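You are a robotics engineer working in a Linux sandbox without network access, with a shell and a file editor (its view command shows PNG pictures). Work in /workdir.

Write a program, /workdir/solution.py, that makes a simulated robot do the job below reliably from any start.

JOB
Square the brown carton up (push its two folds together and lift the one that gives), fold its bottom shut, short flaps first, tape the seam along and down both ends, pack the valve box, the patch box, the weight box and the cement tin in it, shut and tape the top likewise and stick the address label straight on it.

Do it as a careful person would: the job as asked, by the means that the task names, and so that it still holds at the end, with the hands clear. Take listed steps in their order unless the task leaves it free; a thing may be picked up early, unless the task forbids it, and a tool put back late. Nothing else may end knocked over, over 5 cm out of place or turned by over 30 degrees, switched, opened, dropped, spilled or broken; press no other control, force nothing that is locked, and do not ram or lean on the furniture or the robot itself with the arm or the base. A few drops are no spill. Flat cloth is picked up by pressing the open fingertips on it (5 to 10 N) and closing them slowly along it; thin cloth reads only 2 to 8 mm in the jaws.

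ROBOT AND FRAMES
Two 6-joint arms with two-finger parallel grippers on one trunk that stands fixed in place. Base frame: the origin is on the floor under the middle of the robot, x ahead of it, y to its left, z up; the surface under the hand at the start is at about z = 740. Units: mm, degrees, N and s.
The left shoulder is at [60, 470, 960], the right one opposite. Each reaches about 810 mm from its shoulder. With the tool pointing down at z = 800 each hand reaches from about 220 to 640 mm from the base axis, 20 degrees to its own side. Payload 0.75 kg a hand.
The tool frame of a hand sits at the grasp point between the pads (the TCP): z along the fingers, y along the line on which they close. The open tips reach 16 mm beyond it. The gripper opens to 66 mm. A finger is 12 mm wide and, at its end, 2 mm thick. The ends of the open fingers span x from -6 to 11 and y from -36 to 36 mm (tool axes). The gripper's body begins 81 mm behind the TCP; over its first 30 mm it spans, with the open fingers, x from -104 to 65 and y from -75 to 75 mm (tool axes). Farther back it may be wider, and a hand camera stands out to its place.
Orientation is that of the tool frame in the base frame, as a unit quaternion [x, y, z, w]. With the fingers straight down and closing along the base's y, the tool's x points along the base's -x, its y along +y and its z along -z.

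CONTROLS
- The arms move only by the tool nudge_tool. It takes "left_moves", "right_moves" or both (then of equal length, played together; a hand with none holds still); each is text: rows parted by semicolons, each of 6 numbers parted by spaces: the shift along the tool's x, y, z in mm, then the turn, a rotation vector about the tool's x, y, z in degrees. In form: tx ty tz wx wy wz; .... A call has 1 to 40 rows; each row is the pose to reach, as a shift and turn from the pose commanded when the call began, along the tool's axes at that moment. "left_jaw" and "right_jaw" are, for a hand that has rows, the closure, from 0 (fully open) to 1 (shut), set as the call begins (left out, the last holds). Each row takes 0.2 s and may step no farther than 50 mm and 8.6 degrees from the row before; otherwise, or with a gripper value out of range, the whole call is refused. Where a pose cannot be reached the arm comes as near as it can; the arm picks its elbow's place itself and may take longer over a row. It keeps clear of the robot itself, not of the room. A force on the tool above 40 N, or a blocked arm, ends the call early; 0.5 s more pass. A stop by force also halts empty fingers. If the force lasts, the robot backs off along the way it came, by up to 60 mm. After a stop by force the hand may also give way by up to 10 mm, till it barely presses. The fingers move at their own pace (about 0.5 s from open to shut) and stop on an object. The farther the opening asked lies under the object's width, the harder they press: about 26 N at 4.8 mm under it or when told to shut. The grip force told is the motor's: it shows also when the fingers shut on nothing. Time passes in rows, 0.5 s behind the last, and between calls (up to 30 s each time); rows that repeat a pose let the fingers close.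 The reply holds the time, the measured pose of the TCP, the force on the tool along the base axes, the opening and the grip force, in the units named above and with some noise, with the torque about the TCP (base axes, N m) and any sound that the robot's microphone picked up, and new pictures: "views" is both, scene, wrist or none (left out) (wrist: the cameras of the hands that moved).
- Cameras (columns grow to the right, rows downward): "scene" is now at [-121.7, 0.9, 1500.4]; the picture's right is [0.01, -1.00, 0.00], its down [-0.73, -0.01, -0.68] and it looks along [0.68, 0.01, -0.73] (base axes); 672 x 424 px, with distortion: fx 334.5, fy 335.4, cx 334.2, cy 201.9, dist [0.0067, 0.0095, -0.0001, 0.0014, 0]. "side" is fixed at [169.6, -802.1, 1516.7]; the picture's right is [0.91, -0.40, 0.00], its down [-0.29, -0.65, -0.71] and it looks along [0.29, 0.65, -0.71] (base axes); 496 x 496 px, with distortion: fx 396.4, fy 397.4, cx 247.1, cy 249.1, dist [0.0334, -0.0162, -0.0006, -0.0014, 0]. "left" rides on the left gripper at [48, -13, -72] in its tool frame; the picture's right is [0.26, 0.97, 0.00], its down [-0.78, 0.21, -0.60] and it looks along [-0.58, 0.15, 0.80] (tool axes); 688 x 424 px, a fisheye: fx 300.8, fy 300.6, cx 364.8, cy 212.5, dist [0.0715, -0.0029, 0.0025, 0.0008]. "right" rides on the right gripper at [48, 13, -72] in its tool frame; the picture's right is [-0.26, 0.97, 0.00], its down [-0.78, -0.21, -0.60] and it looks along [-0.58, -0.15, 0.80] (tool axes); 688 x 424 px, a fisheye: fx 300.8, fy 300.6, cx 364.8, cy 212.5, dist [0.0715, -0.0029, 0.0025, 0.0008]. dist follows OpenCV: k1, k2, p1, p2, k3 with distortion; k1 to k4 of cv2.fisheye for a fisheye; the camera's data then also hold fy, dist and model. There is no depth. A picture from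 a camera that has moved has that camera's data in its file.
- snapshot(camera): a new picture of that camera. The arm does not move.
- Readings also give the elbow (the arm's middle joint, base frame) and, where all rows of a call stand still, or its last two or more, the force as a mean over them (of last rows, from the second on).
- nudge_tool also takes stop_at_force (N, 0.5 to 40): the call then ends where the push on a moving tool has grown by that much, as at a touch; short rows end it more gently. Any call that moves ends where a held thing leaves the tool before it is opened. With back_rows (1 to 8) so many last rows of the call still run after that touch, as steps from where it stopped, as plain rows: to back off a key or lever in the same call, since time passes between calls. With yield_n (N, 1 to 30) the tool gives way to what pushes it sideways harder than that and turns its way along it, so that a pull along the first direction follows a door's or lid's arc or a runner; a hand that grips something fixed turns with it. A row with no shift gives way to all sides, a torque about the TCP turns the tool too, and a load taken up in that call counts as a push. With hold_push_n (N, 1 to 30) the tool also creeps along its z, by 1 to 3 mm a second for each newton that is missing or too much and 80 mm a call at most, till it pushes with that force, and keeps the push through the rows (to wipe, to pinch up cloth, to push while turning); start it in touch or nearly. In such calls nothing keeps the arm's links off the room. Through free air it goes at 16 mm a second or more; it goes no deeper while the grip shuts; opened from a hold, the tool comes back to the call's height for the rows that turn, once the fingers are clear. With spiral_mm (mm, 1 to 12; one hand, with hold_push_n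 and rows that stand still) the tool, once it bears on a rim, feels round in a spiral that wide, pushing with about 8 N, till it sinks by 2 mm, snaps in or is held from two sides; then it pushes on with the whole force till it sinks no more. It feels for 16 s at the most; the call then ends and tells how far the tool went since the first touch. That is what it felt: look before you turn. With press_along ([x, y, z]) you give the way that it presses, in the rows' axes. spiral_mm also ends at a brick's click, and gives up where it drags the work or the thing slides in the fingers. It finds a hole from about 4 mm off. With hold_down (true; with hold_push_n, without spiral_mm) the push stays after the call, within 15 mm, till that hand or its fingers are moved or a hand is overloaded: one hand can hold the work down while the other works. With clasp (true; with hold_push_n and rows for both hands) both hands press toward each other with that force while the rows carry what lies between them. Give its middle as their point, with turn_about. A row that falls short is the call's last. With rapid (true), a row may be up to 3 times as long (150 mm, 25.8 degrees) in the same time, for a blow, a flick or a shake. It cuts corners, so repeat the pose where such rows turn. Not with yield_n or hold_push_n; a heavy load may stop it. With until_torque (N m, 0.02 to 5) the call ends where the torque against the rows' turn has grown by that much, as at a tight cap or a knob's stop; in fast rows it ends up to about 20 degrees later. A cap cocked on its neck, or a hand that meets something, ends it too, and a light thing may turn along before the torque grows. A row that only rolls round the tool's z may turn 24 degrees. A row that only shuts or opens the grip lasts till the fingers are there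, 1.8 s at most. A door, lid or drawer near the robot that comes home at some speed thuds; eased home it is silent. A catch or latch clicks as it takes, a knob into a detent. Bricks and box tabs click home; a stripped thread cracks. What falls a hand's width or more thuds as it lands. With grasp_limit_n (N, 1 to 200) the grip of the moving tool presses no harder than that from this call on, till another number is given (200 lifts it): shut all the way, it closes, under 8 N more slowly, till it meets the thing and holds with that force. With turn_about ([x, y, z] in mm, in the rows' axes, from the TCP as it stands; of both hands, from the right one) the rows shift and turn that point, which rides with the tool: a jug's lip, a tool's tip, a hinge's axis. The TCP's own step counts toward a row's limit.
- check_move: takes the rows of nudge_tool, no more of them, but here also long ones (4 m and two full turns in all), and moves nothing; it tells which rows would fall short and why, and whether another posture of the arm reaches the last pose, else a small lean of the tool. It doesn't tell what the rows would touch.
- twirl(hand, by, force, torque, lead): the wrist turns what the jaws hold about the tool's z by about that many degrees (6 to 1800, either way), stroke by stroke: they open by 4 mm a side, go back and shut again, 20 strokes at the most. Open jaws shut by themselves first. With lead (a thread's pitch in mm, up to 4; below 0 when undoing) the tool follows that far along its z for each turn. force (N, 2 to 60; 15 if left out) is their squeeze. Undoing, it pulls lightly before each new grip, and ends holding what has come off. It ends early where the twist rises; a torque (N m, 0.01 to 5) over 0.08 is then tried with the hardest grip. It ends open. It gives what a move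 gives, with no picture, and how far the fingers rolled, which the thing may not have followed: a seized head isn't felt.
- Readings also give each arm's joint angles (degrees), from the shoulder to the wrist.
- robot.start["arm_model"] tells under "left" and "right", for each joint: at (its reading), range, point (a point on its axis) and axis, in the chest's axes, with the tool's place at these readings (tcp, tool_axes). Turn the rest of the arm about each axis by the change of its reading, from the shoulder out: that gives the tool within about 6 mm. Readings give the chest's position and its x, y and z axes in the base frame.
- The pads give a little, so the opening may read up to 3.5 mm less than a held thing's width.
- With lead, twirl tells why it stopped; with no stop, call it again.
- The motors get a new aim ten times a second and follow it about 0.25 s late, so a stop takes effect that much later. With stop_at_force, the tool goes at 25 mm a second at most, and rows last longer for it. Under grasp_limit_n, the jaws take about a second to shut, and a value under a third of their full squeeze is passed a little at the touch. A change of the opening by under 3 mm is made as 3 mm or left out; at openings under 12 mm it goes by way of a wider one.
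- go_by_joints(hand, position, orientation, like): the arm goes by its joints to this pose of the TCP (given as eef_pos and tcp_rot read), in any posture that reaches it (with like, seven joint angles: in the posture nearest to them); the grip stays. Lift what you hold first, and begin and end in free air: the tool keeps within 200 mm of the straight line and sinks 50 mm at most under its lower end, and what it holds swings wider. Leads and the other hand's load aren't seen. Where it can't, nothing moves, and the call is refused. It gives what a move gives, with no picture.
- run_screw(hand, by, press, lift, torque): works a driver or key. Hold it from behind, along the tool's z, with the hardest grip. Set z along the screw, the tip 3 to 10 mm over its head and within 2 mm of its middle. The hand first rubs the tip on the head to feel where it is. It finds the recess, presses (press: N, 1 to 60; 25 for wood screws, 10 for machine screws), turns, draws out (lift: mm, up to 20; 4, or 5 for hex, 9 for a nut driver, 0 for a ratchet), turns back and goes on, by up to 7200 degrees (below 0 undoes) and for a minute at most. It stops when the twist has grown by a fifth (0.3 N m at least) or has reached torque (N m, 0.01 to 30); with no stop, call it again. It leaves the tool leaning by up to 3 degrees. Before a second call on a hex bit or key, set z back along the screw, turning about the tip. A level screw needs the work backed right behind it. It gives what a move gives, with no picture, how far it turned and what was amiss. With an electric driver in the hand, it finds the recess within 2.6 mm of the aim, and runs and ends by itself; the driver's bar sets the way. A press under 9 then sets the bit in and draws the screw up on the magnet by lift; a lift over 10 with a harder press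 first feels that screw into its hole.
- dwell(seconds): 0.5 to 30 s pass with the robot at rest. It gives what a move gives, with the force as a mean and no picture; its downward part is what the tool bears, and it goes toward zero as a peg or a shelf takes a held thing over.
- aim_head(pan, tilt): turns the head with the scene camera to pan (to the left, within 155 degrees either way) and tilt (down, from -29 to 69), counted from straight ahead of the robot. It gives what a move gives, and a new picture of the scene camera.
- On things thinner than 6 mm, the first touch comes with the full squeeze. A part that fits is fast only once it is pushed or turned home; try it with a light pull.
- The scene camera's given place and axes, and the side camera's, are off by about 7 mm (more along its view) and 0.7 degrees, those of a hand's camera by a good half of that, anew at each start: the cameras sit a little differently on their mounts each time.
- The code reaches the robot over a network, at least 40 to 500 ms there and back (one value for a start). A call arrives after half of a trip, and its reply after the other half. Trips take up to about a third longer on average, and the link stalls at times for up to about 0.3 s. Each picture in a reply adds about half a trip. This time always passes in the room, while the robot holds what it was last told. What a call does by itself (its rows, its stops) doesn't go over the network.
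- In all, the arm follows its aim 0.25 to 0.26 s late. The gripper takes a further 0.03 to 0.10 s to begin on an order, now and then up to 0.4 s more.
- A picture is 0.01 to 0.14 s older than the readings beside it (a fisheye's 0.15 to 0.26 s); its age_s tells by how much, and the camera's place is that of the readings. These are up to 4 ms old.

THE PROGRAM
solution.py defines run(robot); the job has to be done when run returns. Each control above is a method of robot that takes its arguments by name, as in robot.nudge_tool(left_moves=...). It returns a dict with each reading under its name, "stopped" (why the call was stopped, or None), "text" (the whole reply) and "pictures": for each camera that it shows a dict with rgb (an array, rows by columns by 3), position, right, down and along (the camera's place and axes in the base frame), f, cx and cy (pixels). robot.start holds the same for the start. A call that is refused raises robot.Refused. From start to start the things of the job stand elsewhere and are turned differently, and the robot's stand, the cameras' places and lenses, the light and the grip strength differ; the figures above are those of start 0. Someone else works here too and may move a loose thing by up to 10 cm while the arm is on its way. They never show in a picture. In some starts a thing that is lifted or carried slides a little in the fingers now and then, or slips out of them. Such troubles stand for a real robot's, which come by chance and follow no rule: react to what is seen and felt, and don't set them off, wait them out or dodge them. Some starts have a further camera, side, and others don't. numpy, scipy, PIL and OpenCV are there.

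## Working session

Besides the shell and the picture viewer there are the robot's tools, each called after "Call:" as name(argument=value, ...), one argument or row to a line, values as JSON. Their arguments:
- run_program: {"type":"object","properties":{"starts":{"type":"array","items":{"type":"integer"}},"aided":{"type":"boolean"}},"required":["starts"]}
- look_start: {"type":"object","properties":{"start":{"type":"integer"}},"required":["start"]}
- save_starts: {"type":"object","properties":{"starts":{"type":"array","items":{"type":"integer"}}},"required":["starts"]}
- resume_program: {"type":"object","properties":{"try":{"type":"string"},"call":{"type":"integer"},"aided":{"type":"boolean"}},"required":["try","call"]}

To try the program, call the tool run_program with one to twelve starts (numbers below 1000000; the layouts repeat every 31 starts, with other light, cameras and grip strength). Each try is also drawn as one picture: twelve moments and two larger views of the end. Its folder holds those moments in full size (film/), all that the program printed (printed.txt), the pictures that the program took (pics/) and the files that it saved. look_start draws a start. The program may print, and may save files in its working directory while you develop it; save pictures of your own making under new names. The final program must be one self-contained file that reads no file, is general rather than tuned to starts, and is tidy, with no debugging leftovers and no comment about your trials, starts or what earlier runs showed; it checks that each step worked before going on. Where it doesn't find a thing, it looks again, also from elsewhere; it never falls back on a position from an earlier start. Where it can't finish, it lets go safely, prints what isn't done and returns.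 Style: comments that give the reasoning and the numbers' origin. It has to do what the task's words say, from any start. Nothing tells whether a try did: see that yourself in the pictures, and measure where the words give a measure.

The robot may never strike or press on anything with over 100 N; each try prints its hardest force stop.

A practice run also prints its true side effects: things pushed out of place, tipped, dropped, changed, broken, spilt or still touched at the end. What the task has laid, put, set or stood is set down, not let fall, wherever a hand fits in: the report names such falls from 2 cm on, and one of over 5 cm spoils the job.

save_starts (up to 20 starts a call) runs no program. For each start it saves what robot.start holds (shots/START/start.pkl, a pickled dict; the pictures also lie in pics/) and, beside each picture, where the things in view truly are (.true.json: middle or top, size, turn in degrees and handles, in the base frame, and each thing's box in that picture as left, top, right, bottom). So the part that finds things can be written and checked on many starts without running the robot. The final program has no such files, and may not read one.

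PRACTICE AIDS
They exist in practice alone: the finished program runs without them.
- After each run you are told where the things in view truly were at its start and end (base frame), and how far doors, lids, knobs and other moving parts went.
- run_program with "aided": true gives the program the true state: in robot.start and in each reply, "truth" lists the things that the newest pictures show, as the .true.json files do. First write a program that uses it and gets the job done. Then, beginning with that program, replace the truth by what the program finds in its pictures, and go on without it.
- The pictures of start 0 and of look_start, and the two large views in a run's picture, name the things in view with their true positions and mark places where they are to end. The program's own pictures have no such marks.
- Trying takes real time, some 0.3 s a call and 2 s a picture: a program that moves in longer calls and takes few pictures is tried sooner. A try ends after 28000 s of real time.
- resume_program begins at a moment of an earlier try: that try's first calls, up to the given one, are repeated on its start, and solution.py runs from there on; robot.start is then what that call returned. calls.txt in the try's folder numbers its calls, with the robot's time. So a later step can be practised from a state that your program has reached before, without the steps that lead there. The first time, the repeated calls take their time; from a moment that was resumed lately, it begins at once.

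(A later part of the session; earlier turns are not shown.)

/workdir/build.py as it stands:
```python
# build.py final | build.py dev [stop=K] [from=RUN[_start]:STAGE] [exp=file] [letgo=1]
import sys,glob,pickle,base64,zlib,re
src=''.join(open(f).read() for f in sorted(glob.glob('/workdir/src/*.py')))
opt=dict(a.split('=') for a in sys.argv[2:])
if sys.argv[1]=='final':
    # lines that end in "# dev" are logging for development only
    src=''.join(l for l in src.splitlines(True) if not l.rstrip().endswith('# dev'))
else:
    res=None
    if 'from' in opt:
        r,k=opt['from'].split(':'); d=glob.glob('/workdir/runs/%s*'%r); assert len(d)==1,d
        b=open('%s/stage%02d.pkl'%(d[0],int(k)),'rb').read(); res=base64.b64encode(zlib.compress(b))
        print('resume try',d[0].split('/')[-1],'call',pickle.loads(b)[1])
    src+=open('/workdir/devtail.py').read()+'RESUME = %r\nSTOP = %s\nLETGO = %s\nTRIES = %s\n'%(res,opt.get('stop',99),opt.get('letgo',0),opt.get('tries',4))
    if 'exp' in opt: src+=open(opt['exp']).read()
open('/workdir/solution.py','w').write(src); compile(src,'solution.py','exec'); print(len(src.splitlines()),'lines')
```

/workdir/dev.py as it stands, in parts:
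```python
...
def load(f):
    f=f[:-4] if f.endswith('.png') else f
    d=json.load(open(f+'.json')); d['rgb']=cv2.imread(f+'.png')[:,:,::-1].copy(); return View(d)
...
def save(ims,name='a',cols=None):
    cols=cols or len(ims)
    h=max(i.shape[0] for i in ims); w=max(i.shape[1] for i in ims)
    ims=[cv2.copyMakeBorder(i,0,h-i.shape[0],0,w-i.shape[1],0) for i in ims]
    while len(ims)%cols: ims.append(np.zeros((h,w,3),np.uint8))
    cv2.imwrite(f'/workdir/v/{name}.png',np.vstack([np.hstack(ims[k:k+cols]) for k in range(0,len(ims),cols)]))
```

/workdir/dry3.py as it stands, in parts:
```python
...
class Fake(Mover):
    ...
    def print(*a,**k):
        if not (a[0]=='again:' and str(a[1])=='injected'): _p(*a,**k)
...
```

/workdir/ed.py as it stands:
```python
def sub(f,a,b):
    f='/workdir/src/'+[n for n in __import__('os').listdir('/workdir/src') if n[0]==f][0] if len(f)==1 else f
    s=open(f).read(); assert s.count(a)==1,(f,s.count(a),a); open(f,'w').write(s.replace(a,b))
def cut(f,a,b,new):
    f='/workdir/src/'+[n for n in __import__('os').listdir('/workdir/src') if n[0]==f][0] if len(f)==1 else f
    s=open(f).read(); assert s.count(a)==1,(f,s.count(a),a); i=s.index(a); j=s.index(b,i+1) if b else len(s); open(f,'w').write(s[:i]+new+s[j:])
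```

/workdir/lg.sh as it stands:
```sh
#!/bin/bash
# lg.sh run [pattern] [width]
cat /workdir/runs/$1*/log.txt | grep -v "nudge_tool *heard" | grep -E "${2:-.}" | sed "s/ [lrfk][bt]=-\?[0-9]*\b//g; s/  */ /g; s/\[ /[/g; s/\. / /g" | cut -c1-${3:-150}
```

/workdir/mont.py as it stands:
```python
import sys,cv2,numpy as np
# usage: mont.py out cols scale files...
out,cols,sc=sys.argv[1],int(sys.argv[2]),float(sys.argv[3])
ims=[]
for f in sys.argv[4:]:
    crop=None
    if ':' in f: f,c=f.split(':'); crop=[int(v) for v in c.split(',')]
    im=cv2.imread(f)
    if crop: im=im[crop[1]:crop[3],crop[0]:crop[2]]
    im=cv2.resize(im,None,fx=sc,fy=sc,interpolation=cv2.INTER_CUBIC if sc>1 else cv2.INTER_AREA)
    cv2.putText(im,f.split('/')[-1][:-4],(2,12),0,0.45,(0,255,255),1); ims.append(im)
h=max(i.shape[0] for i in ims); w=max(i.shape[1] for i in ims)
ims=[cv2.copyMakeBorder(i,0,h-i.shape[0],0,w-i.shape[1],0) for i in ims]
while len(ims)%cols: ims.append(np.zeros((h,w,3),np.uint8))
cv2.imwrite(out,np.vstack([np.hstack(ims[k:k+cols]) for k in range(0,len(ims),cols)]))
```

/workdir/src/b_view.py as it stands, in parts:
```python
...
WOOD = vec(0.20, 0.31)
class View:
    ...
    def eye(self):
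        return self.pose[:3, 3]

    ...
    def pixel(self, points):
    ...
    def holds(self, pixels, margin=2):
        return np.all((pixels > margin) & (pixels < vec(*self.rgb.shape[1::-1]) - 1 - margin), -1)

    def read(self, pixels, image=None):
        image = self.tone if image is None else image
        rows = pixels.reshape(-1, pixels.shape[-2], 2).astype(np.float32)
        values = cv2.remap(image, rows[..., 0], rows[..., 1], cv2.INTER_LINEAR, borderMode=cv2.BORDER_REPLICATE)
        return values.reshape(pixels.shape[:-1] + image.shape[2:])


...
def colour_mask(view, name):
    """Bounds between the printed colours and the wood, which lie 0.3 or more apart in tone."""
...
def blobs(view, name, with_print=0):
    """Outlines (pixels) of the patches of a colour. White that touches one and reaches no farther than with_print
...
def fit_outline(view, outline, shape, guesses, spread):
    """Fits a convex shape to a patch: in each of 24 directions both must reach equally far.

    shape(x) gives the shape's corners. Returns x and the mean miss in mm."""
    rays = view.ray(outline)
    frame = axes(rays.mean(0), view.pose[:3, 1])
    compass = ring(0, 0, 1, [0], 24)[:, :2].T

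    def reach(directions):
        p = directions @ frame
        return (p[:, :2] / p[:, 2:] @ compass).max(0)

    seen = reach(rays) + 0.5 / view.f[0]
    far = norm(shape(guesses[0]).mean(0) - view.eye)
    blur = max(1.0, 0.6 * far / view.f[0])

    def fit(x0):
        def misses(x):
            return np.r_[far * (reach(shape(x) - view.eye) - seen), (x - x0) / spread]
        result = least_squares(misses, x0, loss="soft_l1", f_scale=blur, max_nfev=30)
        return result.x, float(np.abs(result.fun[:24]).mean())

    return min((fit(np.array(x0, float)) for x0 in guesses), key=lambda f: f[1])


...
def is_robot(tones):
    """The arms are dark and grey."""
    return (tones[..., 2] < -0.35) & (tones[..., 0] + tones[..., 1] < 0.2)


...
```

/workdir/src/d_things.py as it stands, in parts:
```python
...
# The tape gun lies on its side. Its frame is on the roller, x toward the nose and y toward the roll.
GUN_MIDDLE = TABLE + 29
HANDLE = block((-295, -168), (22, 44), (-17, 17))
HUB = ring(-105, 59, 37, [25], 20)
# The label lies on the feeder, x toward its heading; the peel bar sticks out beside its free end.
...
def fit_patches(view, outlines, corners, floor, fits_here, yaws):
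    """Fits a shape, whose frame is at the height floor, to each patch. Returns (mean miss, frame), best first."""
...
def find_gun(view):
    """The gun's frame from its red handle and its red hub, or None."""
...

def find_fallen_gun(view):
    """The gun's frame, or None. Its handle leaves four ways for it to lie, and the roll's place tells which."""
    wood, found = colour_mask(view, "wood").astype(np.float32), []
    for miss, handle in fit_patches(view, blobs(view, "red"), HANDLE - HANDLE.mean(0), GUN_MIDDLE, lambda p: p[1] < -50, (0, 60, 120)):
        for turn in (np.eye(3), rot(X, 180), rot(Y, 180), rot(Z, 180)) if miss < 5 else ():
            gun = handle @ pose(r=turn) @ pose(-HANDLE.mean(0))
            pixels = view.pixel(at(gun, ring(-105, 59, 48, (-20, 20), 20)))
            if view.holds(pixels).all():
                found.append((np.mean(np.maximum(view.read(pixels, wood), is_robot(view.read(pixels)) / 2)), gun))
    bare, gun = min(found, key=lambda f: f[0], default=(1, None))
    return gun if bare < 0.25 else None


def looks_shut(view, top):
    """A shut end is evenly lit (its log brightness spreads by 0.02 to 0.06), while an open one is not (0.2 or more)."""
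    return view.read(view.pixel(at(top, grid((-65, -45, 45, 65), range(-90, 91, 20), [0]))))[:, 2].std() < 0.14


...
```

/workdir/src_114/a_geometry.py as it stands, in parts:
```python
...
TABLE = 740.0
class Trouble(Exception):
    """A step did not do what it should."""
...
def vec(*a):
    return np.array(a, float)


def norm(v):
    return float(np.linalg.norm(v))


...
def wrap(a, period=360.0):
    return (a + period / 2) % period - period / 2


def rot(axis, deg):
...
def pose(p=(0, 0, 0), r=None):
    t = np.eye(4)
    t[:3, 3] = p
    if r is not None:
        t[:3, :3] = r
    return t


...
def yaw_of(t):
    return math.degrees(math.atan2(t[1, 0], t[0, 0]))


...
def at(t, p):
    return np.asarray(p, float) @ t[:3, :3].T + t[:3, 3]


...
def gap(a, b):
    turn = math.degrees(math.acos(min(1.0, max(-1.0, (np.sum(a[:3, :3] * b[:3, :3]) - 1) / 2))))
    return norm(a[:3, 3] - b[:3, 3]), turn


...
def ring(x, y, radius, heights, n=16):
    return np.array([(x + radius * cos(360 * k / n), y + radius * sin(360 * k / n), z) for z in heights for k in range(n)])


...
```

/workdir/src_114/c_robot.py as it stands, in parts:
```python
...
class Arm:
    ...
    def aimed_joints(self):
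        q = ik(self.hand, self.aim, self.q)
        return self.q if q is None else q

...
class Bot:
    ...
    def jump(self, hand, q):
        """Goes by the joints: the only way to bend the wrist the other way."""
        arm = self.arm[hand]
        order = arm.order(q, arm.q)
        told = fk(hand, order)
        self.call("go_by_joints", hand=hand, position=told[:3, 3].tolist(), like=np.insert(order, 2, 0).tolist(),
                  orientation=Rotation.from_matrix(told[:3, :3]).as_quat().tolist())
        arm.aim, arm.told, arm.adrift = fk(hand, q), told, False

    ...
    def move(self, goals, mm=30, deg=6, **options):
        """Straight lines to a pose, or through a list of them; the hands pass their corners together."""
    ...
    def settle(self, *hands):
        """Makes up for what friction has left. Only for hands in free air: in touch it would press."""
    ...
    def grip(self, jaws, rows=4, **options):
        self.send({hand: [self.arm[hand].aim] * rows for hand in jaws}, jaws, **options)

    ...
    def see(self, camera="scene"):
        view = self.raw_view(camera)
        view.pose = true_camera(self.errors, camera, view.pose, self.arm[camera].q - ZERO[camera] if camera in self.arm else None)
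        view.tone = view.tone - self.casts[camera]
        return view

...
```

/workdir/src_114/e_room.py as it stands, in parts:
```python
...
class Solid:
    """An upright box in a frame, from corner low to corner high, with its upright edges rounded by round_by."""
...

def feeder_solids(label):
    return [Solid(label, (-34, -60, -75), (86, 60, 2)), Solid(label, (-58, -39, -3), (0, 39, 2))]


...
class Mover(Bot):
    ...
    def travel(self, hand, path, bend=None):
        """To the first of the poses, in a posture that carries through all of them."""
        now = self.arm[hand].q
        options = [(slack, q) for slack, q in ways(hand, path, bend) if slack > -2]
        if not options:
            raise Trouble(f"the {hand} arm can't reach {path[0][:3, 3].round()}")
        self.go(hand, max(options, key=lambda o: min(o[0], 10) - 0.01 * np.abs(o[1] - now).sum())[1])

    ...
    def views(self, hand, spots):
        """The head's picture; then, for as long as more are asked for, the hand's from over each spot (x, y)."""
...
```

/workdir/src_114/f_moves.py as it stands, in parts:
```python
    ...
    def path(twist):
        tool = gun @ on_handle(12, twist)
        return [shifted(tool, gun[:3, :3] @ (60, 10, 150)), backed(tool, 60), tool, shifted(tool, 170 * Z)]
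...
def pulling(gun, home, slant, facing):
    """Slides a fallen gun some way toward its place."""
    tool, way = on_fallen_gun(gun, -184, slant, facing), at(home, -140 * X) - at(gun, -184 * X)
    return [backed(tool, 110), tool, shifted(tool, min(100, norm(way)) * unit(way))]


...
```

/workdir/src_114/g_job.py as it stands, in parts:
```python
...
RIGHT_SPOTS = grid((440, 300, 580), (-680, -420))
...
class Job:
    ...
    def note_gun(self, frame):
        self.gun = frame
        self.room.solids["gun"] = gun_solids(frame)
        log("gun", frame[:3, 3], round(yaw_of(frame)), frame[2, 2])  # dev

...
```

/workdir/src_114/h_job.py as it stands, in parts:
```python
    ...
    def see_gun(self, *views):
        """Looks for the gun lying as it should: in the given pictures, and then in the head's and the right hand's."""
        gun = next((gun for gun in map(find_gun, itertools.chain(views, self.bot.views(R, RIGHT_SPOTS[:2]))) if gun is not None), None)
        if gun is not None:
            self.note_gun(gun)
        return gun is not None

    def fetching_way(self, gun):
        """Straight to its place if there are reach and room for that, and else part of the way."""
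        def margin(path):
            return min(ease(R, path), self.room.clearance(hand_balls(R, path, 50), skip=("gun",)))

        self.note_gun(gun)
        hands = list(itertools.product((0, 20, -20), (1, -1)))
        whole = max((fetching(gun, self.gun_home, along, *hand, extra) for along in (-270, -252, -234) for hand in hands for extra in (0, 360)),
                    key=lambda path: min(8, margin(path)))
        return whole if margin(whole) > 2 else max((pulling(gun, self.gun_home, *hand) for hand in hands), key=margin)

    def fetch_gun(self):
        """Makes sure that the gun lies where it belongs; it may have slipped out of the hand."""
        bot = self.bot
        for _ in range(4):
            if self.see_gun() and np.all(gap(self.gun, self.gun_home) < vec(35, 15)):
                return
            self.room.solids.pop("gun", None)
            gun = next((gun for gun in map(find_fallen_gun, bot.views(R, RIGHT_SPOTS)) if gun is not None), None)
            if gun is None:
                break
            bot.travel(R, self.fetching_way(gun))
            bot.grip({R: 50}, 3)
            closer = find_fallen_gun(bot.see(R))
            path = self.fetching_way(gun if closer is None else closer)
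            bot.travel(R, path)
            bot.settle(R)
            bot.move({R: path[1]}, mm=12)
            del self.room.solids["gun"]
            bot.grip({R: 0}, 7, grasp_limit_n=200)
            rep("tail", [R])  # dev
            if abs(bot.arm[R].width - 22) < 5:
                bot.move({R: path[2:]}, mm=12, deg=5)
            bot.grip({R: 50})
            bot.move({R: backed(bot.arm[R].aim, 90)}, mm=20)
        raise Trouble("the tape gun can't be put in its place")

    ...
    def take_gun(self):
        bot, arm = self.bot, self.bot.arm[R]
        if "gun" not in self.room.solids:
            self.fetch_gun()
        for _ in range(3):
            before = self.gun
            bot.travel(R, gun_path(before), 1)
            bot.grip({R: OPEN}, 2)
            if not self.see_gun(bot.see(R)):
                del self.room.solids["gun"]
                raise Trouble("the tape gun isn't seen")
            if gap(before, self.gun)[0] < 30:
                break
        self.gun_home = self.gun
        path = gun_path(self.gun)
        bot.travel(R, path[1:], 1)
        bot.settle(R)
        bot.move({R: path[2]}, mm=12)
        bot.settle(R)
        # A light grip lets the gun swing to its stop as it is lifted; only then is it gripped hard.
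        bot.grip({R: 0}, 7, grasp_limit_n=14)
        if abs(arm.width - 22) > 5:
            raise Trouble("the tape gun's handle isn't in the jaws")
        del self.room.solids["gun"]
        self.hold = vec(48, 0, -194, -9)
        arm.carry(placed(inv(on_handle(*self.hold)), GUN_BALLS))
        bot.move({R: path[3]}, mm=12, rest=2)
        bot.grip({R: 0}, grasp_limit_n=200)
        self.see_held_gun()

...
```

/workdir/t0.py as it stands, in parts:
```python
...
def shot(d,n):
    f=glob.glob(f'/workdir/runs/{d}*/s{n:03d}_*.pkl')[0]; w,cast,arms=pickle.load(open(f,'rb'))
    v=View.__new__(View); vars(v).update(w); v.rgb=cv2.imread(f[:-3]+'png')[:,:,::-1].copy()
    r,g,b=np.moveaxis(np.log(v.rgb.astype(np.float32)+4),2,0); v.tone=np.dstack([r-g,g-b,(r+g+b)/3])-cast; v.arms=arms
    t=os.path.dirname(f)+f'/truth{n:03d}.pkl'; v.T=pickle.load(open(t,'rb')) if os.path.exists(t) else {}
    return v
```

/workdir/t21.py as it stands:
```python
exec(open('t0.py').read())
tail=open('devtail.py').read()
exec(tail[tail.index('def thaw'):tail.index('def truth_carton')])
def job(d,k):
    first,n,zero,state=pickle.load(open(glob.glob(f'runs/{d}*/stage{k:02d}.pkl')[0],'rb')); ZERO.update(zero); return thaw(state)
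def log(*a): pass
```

```bash
cd /workdir; cat > t51.py <<'E'
# benchmark of find_gun / find_fallen_gun on logged pictures
exec(open('t21.py').read())
import re,multiprocessing as mp
def one(c):
    d,n=c
    try: v=shot(d+'/../'+d,n)
    except Exception: return None
    t=v.T.get('red tape gun')
    if not t: return None
    r=[]
    for f in (find_gun,find_fallen_gun):
        g=f(v); r.append(None if g is None else (norm(at(g,(-141,47,0))[:2]-t['centre'][:2]),abs(wrap(yaw_of(g)-t['yaw'])),g[2,2]))
    return c,v.fisheye,r
C=sorted({(d[5:],int(m[1])) for d in glob.glob('runs/11[234]_*')+glob.glob('runs/10[46]_*') for l in open(d+'/log.txt') for m in [re.match(r'#(\d+) gun \[',l)] if m})
res=[r for r in mp.Pool(2).map(one,C) if r]
for k in (0,1):
  for fish in (False,True):
    rr=[r for r in res if r[1]==fish]; ok=np.array([r[2][k] for r in rr if r[2][k]])
    print(k,fish,len(rr),'found',len(ok),'err med',np.median(ok,0)[:2],'bad',(ok[:,0]>20).sum(), [r[0] for r in rr if r[2][k] and r[2][k][0]>20][:6])
E
python3 t51.py; python3 - <<'E'
from ed import *
sub('b','''    seen = reach(rays) + 0.5 / view.f[0]
''','''    # Blur takes about a pixel off a patch of colour.
    seen = reach(rays) + 1.25 / view.f[0]
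''')
E
python3 t51.py; python3 t50.py
```

```text
0 False 8 found 8 err med [6.1 0.6] bad 0 []
0 True 37 found 36 err med [5.1 1. ] bad 0 []
1 False 8 found 1 err med [6.9 3. ] bad 0 []
1 True 37 found 33 err med [8.2 0.7] bad 3 [('104_start2', 223), ('106_start24', 547), ('113_start6', 203)]
0 False 8 found 8 err med [6.1 0.8] bad 0 []
0 True 37 found 36 err med [5.1 1. ] bad 0 []
1 False 8 found 1 err med [7.3 3.3] bad 0 []
1 True 37 found 33 err med [8.4 0.8] bad 3 [('104_start2', 223), ('106_start24', 547), ('114_start41', 213)]
scene valve box {'ok': 81} miss 1.53 max 2.4 err 4.5
scene patch box {'ok': 61} miss 2.19 max 3.8 err 5.8
scene weight box {'ok': 70, 'none': 1} miss 1.59 max 2.6 err 6.0
scene cement tin {'ok': 68} miss 2.09 max 3.1 err 6.8
wrist valve box {'ok': 58} miss 1.14 max 3.3 err 4.9
wrist patch box {'ok': 63} miss 1.08 max 4.1 err 4.9
wrist weight box {'ok': 31} miss 0.98 max 2.4 err 4.5
wrist cement tin {'ok': 72, 'none': 1} miss 0.97 max 2.2 err 5.1
113_start12 423 weigh none 5.7; 114_start52 103 cemen none 99.0
```

```bash
cd /workdir; cat > t49.py <<'E'
exec(open('t21.py').read())
ims=[]
for d,n in [('114_start51',k) for k in (664,667,670,673,676,679,682)]+[('104_start2',223),('106_start24',547),('114_start41',213),('114_start47',48),('114_start49',48)]:
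    try: view=shot(d,n)
    except Exception: continue
    wood=colour_mask(view, "wood").astype(np.float32); out=[]
    for miss, handle in fit_patches(view, blobs(view, "red"), HANDLE - HANDLE.mean(0), GUN_MIDDLE, lambda p: p[1] < -50, (0, 60, 120)):
        bs=[]
        for turn in (np.eye(3), rot(X, 180), rot(Y, 180), rot(Z, 180)) if miss<8 else ():
            gun = handle @ pose(r=turn) @ pose(-HANDLE.mean(0))
            pixels = view.pixel(at(gun, ring(-105, 59, 48, (-20, 20), 20)))
            bs.append('%.2f%s'%(np.mean(np.maximum(view.read(pixels, wood), is_robot(view.read(pixels)) / 2)),'' if view.holds(pixels).all() else 'x')+('*' if 'red tape gun' in view.T and norm(at(gun,(-141,47,0))[:2]-view.T['red tape gun']['centre'][:2])<15 else ''))
        out.append((round(miss,1),*bs))
    print(d,n,view.fisheye,out)
    im=view.rgb[:,:,::-1].copy(); im[wood>0]//=2; ims.append(cv2.resize(im,None,fx=.47,fy=.47))
save(ims,cols=4)
E
python3 t49.py
```

```text
114_start51 664 False [(1.4, '0.37', '0.57', '0.94', '0.95'), (15.1,)]
114_start51 667 True [(1.6, '0.32x*', '0.71x', '0.82', '0.72')]
114_start51 670 True [(16.1,), (25.0,), (27.6,)]
114_start51 673 True [(14.8,), (23.3,), (27.5,)]
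114_start51 676 True [(18.4,), (25.7,)]
114_start51 679 True [(17.3,), (30.8,)]
114_start51 682 True [(1.9, '0.88', '1.00', '0.41', '0.40*'), (33.1,)]
104_start2 223 True [(1.4, '0.11', '0.12', '0.62x', '0.12*'), (17.8,)]
106_start24 547 True [(1.8, '0.04x*', '0.57x', '0.17', '0.22'), (18.1,)]
114_start41 213 True [(1.6, '0.03x*', '0.49x', '0.17', '0.23'), (18.0,)]
```

View /workdir/v/a.png

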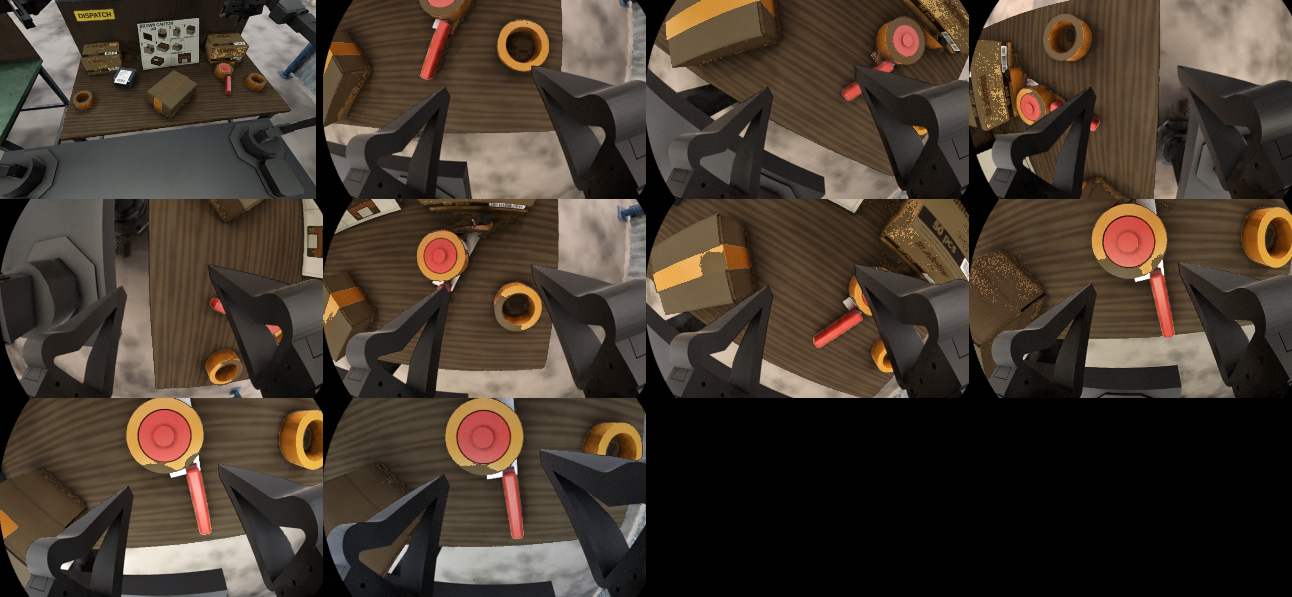

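```bash
cd /workdir
cat > t52.py <<'E'
exec(open('t21.py').read())
import re,multiprocessing as mp
def one(c):
    d,n=c
    try: view=shot(d+'/../'+d,n)
    except Exception: return None
    t=view.T.get('red tape gun')
    if not t or t['centre'][2]>775: return None
    g=find_fallen_gun(view)
    if g is None: return c,view.fisheye,t['tilt']>45,'none'
    return c,view.fisheye,t['tilt']>45,'ok' if norm(at(g,(-141,47,0))[:2]-t['centre'][:2])<18 and (g[2,2]<0)==(t['tilt']>90) else 'bad'
C=[]
for d in sorted(glob.glob('runs/11[234]_*')+glob.glob('runs/10[46]_*')+glob.glob('runs/09[6789]_*')+glob.glob('runs/10[0-3]_*')):
    for f in sorted(glob.glob(d+'/s???_*.pkl')):
        n=int(os.path.basename(f)[1:4]); tf=f'{d}/truth{n:03d}.pkl'
        if 'left' in f or not os.path.exists(tf): continue
        t=pickle.load(open(tf,'rb')).get('red tape gun')
        if t and t['centre'][2]<775 and ('right' in f or t['tilt']>45 or n%4==0): C.append((d[5:],n))
res=[r for r in mp.Pool(2).map(one,C) if r]
import collections
for k,n in sorted(collections.Counter(r[1:] for r in res).items()): print('wrist' if k[0] else 'scene','flipped' if k[1] else 'up',k[2],n)
print([r[0] for r in res if r[3]=='bad'][:12]); print([(*r[0],r[3]) for r in res if r[2]][:30])
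E
time python3 t52.py; grep -n "def is_robot" -A5 src/*.py
```

```text
scene up none 19
scene up ok 16
wrist up bad 9
wrist up none 61
wrist up ok 32
[('099_start1', 535), ('099_start1', 762), ('099_start1', 775), ('099_start2', 194), ('104_start2', 223), ('106_start24', 547), ('112_start9', 597), ('113_start14', 231), ('114_start41', 213)]
[]
src/b_view.py:181:def is_robot(tones):
src/b_view.py-182-    """The arms are dark and grey."""
src/b_view.py-183-    return (tones[..., 2] < -0.35) & (tones[..., 0] + tones[..., 1] < 0.2)
src/b_view.py-184-
src/b_view.py-185-
src/b_view.py-186-def across(view, points, along):
real	0m3.702s
user	0m5.465s
sys	0m0.571s
```

```bash
cd /workdir; python3 - <<'E'
import glob,pickle,os
for d in sorted(glob.glob('runs/09*')+glob.glob('runs/1*')):
    o=[]
    for f in sorted(glob.glob(d+'/truth*.pkl')):
        t=pickle.load(open(f,'rb')).get('red tape gun')
        if t and t['centre'][2]<785 and t.get('tilt',0)>30: o.append((f[-7:-4],t['tilt'],t['centre'][2],len(glob.glob(d+'/s'+f[-7:-4]+'_*'))))
    if o: print(d,o[:8])
E
grep -l "tail r" runs/*/log.txt; grep -h -E "^#[0-9]+ gun .* -1.0" runs/*/log.txt | head
```

```text
runs/104_start2/log.txt
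runs/114_start51/log.txt
```

```bash
cd /workdir; ./lg.sh 104_start2 "gun|tail|left the" 140 | head -30; ls -d runs/09[6-9]* runs/10[0-5]* | tr '\n' ' '; python3 - <<'E'
import glob,pickle,os
for d in ['runs/104_start2']+sorted(glob.glob('runs/09[678]_start4')):
    o=[]
    for f in sorted(glob.glob(d+'/truth*.pkl')):
        t=pickle.load(open(f,'rb')).get('red tape gun')
        if t and int(f[-7:-4])>180: o.append((f[-7:-4],t.get('tilt'),t['centre'],t['yaw']))
    print(d,o[:14])
E
```

```text
#42 gun [584.1 -566.4 769 ] 8 1.0
#223 gun [587.4 -568.5 769 ] 9 1.0
#282 gun [579.4 -564.5 769 ] 8 1.0
#289 === done 8 put the gun back and check the bottom's tape cpu 2 t None
#530 gun [582.9 -567.1 769 ] 9 1.0
#536 nudge_tool stopped in row 16 (right hand): the held thing left the tool; the commanded pose is now th [-1.5, 3.1, 2.8] [3.8, -0.1, 4.0]
#536 PRINT again: the right hand has lost what it held [('lay_tape', 2218), ('take_gun', 2156), ('move', 752)]
#549 gun [422.1 -765.6 769 ] -23 1.0
#557 gun [437.9 -740.6 769 ] -16 1.0
#560 gun [437.9 -740.6 769 ] -16 1.0
#564 tail r at [219.5 -645.1 763.3] err [-1.7 1.1 -0.7] [0.2 0 0.5] F [1.3 -1.7 5.5] w 23.1
#571 gun [581.2 -562.6 769 ] 9 1.0
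#574 gun [585.1 -564.3 769 ] 10 1.0
#623 PRINT again: the tape gun isn't seen in the hand [('lay_tape', 2235), ('tape_wall', 2199), ('hover', 2194)]
#639 gun [580 -563.1 769 ] 9 1.0
#679 gun [583.9 -565.1 769 ] 10 1.0
#698 gun [574.6 -561.3 769 ] 10 1.0
runs/096_start1 runs/096_start13 runs/096_start17 runs/096_start2 runs/096_start4 runs/096_start8 runs/097_start4 runs/098_start1 runs/098_start13 runs/098_start17 runs/098_start2 runs/098_start4 runs/098_start8 runs/099_start1 runs/099_start2 runs/099_start4 runs/099_start8 runs/100_start1 runs/101_start2 runs/102_start2 runs/103_start8 runs/104_start13 runs/104_start17 runs/104_start2 runs/104_start4 runs/105_start17 runs/104_start2 [('217', 0, [432.0, -541.0, 769.0], 8.0), ('223', 0, [432.0, -541.0, 769.0], 8.0), ('232', 40, [427.0, -540.0, 904.0], 9.0), ('236', 89, [584.0, -423.0, 1008.0], 128.0), ('240', 90, [554.0, -395.0, 920.0], 125.0), ('248', 90, [479.0, -284.0, 1106.0], -59.0), ('263', 89, [175.0, 27.0, 996.0], -42.0), ('270', 90, [183.0, 16.0, 973.0], -40.0), ('275', 89, [260.0, -42.0, 1180.0], -49.0), ('583', 40, [424.0, -538.0, 902.0], 9.0), ('587', 89, [603.0, -459.0, 925.0], 124.0), ('591', 90, [575.0, -431.0, 837.0], 122.0), ('604', 90, [507.0, -312.0, 1018.0], -59.0), ('623', 82, [210.0, 0.0, 921.0], -62.0)]
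runs/096_start4 [('189', 0, [449.0, -626.0, 769.0], 19.0), ('198', 40, [441.0, -627.0, 904.0], 21.0), ('202', 91, [586.0, -428.0, 1010.0], 125.0), ('206', 90, [548.0, -403.0, 920.0], 127.0), ('214', 90, [473.0, -295.0, 1110.0], -107.0), ('232', 90, [161.0, 14.0, 999.0], -41.0), ('241', 90, [174.0, 0.0, 972.0], -39.0), ('247', 112, [490.0, -314.0, 1166.0], 58.0), ('249', 112, [490.0, -314.0, 1166.0], 58.0)]
runs/097_start4 [('249', 112, [490.0, -314.0, 1166.0], 58.0), ('251', 131, [393.0, -332.0, 1307.0], 39.0), ('253', 111, [488.0, -314.0, 1164.0], 58.0), ('255', 97, [485.0, -369.0, 1147.0], 75.0), ('257', 79, [483.0, -417.0, 1139.0], 70.0), ('259', 60, [483.0, -471.0, 1137.0], 54.0), ('261', 41, [478.0, -536.0, 1134.0], 31.0), ('263', 30, [477.0, -600.0, 1099.0], 11.0)]
runs/098_start4 []
```

```bash
cd /workdir; ls runs/097_start4/*.png runs/097_start4/film | tr '\n' ' '; grep -l find_fallen_gun t*.py; ls runs/096_start4/film | tail -3; python3 mont.py v/a.png 3 0.62 $(ls runs/097_start4/s*.png | tail -2) $(ls runs/096_start4/film/* | tail -1) $(ls runs/097_start4/film/* | tail -1) runs/104_start2/s549_*.png runs/104_start2/s557_*.png
```

```text
runs/097_start4/film.png runs/097_start4/s249_right.png runs/097_start4/s251_right.png runs/097_start4/s253_right.png runs/097_start4/s255_right.png runs/097_start4/s257_right.png runs/097_start4/s259_right.png runs/097_start4/s261_right.png runs/097_start4/s263_right.png t51.py
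t52.pyls: cannot access 'runs/097_start4/film': No such file or directory
ls: cannot access 'runs/096_start4/film': No such file or directory
ls: cannot access 'runs/096_start4/film/*': No such file or directory
ls: cannot access 'runs/097_start4/film/*': No such file or directory
```

View /workdir/v/a.png

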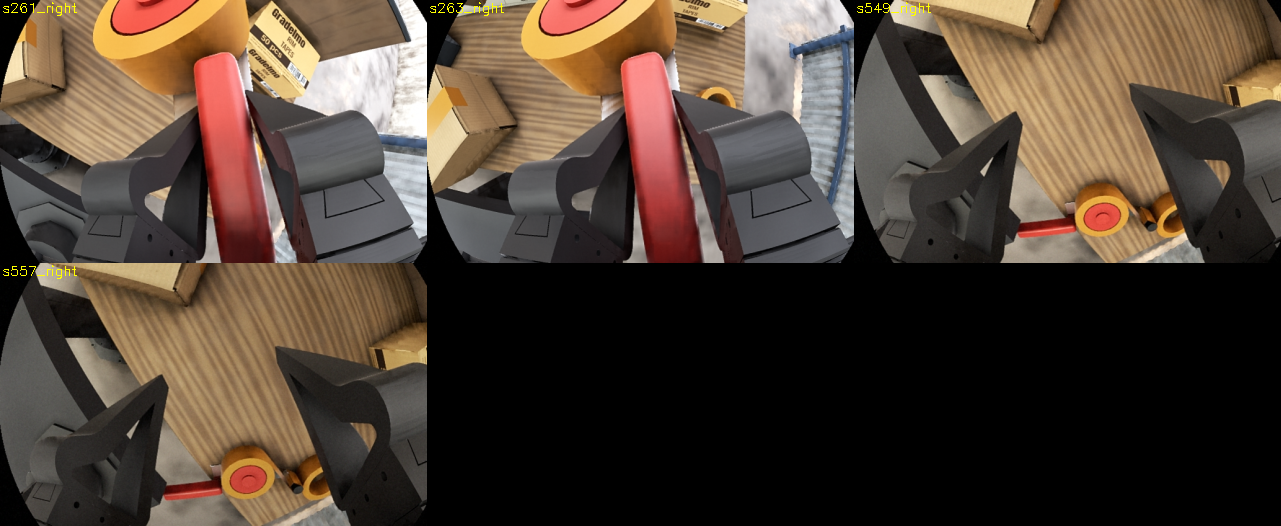

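```bash
cd /workdir; python3 - <<'E'
import cv2,numpy as np
ims=[cv2.imread(f'runs/{d}/film.png') for d in ('096_start4','097_start4')]
print([i.shape for i in ims])
cv2.imwrite('v/a.png',np.vstack([i[600:1000] for i in ims]))
E
```

```text
[(1000, 1280, 3), (1000, 1280, 3)]
```

View /workdir/v/a.png

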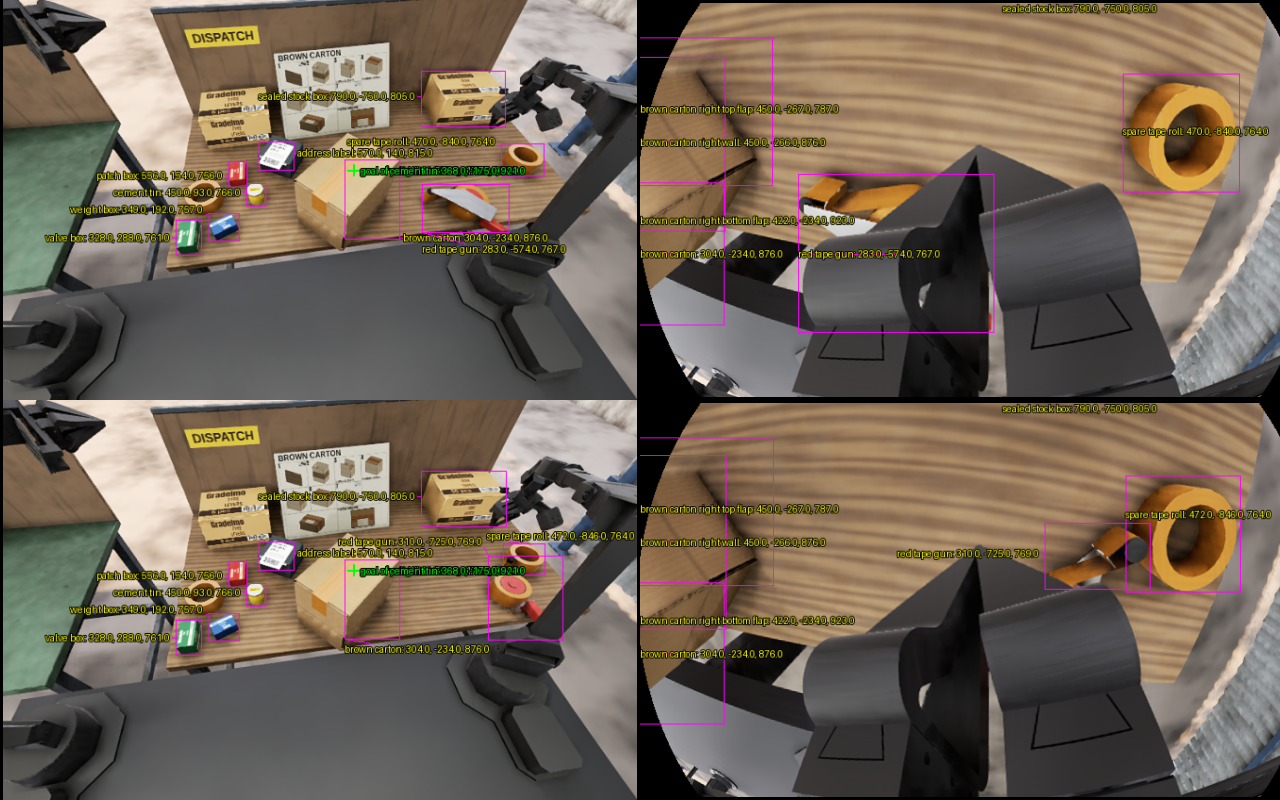

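```bash
cd /workdir; python3 - <<'E'
from ed import *
cut('d','def find_fallen_gun(view):','def looks_shut(view, top):','''def find_fallen_gun(view):
    """The gun's frame, or None. Its handle leaves four ways for it to lie, and the roll's orange tells which.
    Only the roll's outer half counts, as a plate covers the rest from one side."""
    roll, found = np.vstack([ring(-105, 59, radius, (-20, 20), 20) for radius in (30, 46)]), []
    for miss, handle in fit_patches(view, blobs(view, "red"), HANDLE - HANDLE.mean(0), GUN_MIDDLE, lambda p: p[1] < -50, (0, 60, 120)):
        for turn in (np.eye(3), rot(X, 180), rot(Y, 180), rot(Z, 180)) if miss < 5 else ():
            gun = handle @ pose(r=turn) @ pose(-HANDLE.mean(0))
            pixels = view.pixel(at(gun, roll[roll[:, 1] > 65]))
            found.append((np.mean(view.holds(pixels) & (view.read(pixels)[:, :2].sum(1) > WOOD.sum() + 0.15)), gun))
    orange, gun = max(found, key=lambda f: f[0], default=(0, None))
    return gun if orange > 0.6 else None


''')
E
python3 t52.py
```

```text
scene up none 7
scene up ok 28
wrist up bad 1
wrist up none 63
wrist up ok 38
[('113_start14', 231)]
[]
```

```bash
cd /workdir; cat > t49.py <<'E'
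exec(open('t21.py').read())
import re
C=sorted({(d[5:],int(m[1])) for d in glob.glob('runs/11[234]_*')+glob.glob('runs/10[46]_*') for l in open(d+'/log.txt') for m in [re.match(r'#(\d+) gun \[',l)] if m})
out={True:[],False:[]}
for d,n in C:
    view=shot(d+'/../'+d,n); outlines=blobs(view,"red")
    handles, hubs = (fit_patches(view, outlines, shape - shape.mean(0) * (1, 1, 0), GUN_MIDDLE, lambda p: p[1] < -150, yaws) for shape, yaws in ((HANDLE, (-50, 0, 50)), (HUB, (0,))))
    apart = (HUB.mean(0) - HANDLE.mean(0)) * (1, 1, 0)
    pairs = [(a + b + abs(norm(hub[:3, 3] - handle[:3, 3]) - norm(apart)),a,b,d,n) for a, handle in handles for b, hub in hubs]
    if pairs: out[view.fisheye].append(min(pairs))
for k,o in out.items():
    a=np.array([x[:3] for x in o]); print(k,len(a),np.percentile(a,[50,90,100],axis=0).round(1).tolist(),[(x[3],x[4],*np.round(x[:3],1)) for x in o if x[2]>4 or x[1]>4])
E
python3 t49.py
```

```text
True 67 [[5.9, 1.6, 0.5], [7.4, 1.9, 0.9], [98.4, 14.0, 3.4]] [('114_start51', 653, np.float64(98.4), np.float64(14.0), np.float64(3.4))]
False 97 [[8.2, 1.5, 1.6], [10.1, 2.2, 2.2], [14.6, 3.3, 2.6]] []
```

```bash
cd /workdir; python3 - <<'E'
from ed import *
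sub('e','''def feeder_solids(label):
    return [Solid(label, (-34, -60, -75), (86, 60, 2)), Solid(label, (-58, -39, -3), (0, 39, 2))]''','''def feeder_solids(label):
    """The room under the label's free end counts as taken, as everything comes from above."""
    return [Solid(label, (-34, -60, -75), (86, 60, 2)), Solid(label, (-58, -39, -75), (0, 39, 2))]''')
sub('c','''            arm = self.arm[hand]
            miss = arm.aimed_joints() - arm.q
''','''            arm = self.arm[hand]
            if gap(arm.aim, arm.pose)[0] > 8: log("settle", hand, gap(arm.aim, arm.pose)[0])  # dev
            if gap(arm.aim, arm.pose)[0] > 22:
                raise Trouble(f"the {hand} hand has met something")
            miss = arm.aimed_joints() - arm.q
''')
sub('d','''GUN_MIDDLE = TABLE + 29
''','''GUN_MIDDLE = TABLE + 29
GUN_CENTRE = vec(-141, 47, 0)
''')
sub('d','''             for a, handle in handles for b, hub in hubs]''','''             for a, handle in handles for b, hub in hubs if b < 5]''')
sub('d','''def looks_shut(view, top):''','''def find_gun_anyhow(view):
    gun = find_gun(view)
    return find_fallen_gun(view) if gun is None else gun


def looks_shut(view, top):''')
sub('f','''at(home, -140 * X) - at(gun, -184 * X)''','''at(home, GUN_CENTRE) - at(gun, GUN_CENTRE)''')
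sub('h','''        self.note_gun(gun)
        hands = list(''','''        hands = list(''')
cut('h','''    def fetch_gun(self):''','''            bot.settle(R)
            bot.move({R: path[1]}, mm=12)''','''    def gun_is_home(self):
        """The jaws may turn it by up to 12 degrees."""
        return np.all(gap(self.gun @ pose(GUN_CENTRE), self.gun_home @ pose(GUN_CENTRE)) < vec(30, 20))

    def fetch_gun(self):
        """Makes sure that the gun lies where it belongs; it may have slipped out of the hand."""
        bot = self.bot
        for _ in range(4):
            gun = next((gun for gun in map(find_gun_anyhow, bot.views(R, RIGHT_SPOTS)) if gun is not None), None)
            if gun is None:
                break
            self.note_gun(gun)
            if self.gun_is_home():
                return
            bot.travel(R, self.fetching_way(gun))
            bot.grip({R: 50}, 3)
            closer = find_gun_anyhow(bot.see(R))
            self.note_gun(gun if closer is None else closer)
            path = self.fetching_way(self.gun)
            bot.travel(R, path)
''')
sub('h','''        self.gun_home = self.gun
''','''        # Its place is where it was first found, or where someone has put it since.
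        if self.gun_home is None or not self.gun_is_home():
            self.gun_home = self.gun
''')
E
grep -n "def take_gun" -A22 src/h_job.py; grep -n "def fetch_gun" -A30 src/h_job.py; grep -n "def gap" -A5 src/a_geometry.py
```

```text
69:    def take_gun(self):
70-        bot, arm = self.bot, self.bot.arm[R]
71-        if "gun" not in self.room.solids:
72-            self.fetch_gun()
73-        for _ in range(3):
74-            before = self.gun
75-            bot.travel(R, gun_path(before), 1)
76-            bot.grip({R: OPEN}, 2)
77-            if not self.see_gun(bot.see(R)):
78-                del self.room.solids["gun"]
79-                raise Trouble("the tape gun isn't seen")
80-            if gap(before, self.gun)[0] < 30:
81-                break
82-        # Its place is where it was first found, or where someone has put it since.
83-        if self.gun_home is None or not self.gun_is_home():
84-            self.gun_home = self.gun
85-        path = gun_path(self.gun)
86-        bot.travel(R, path[1:], 1)
87-        bot.settle(R)
88-        bot.move({R: path[2]}, mm=12)
89-        bot.settle(R)
90-        # A light grip lets the gun swing to its stop as it is lifted; only then is it gripped hard.
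91-        bot.grip({R: 0}, 7, grasp_limit_n=14)
25:    def fetch_gun(self):
26-        """Makes sure that the gun lies where it belongs; it may have slipped out of the hand."""
27-        bot = self.bot
28-        for _ in range(4):
29-            gun = next((gun for gun in map(find_gun_anyhow, bot.views(R, RIGHT_SPOTS)) if gun is not None), None)
30-            if gun is None:
31-                break
32-            self.note_gun(gun)
33-            if self.gun_is_home():
34-                return
35-            bot.travel(R, self.fetching_way(gun))
36-            bot.grip({R: 50}, 3)
37-            closer = find_gun_anyhow(bot.see(R))
38-            self.note_gun(gun if closer is None else closer)
39-            path = self.fetching_way(self.gun)
40-            bot.travel(R, path)
41-            bot.settle(R)
42-            bot.move({R: path[1]}, mm=12)
43-            del self.room.solids["gun"]
44-            bot.grip({R: 0}, 7, grasp_limit_n=200)
45-            rep("tail", [R])  # dev
46-            if abs(bot.arm[R].width - 22) < 5:
47-                bot.move({R: path[2:]}, mm=12, deg=5)
48-            bot.grip({R: 50})
49-            bot.move({R: backed(bot.arm[R].aim, 90)}, mm=20)
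50-        raise Trouble("the tape gun can't be put in its place")
51-
52-    def see_held_gun(self):
53-        """The gun shifts in the jaws under load, so its place in them is taken anew before each stretch."""
54-        bot, arm = self.bot, self.bot.arm[R]
55-        bot.grip({R: 0}, 1)
116:def gap(a, b):
117-    turn = math.degrees(math.acos(min(1.0, max(-1.0, (np.sum(a[:3, :3] * b[:3, :3]) - 1) / 2))))
118-    return norm(a[:3, 3] - b[:3, 3]), turn
119-
120-
121-def between(a, b, mm=30, deg=6):
```

```bash
cd /workdir; python3 - <<'E'
from ed import *
cut('h','''    def gun_is_home(self):''','''    def fetch_gun(self):''','''    def gun_is_home(self, mm=30):
        """The jaws may turn it by up to 12 degrees."""
        return self.gun_home is None or np.all(gap(self.gun @ pose(GUN_CENTRE), self.gun_home @ pose(GUN_CENTRE)) < vec(mm, 20))

''')
sub('h','if self.gun_home is None or not self.gun_is_home():','if self.gun_home is None or not self.gun_is_home(42):')
E
cat dryall.sh; timeout 560 ./dryall.sh 2>&1 | tail -40 | cut -c1-170
```

```text
#!/bin/bash
cd /workdir
python3 dry.py $1 $(seq 0 15) > /tmp/d1.txt 2>&1 & python3 dry.py $1 $(seq 16 30) > /tmp/d2.txt 2>&1; wait
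cat /tmp/d1.txt /tmp/d2.txt | sed "s/(look: [^)]*) //" > /tmp/d.txt
grep -v calls /tmp/d.txt | sed 's/, [0-9]*)/)/g' | sort | uniq -c | sort -rn | cut -c1-200 | head -${2:-20}
grep calls /tmp/d.txt | sed 's/.*worst//; s/ [0-9]*s$//' | sort | uniq -c | sort -k2 | head -8
      4 again: no room to square the carton up [('make_room'), ('plan')]
      1 8 FAILED make room no room to square the carton up
     28  (0, 'left', ['fold_long', 'move'])
      2  (2, 'left', ['fold_long', 'move'])
      1  (36, 'left', ['<lambda>', 'back_off'])
```

```bash
cd /workdir; python3 build.py dev tries=4 letgo=1
```

```text
2742 lines
```

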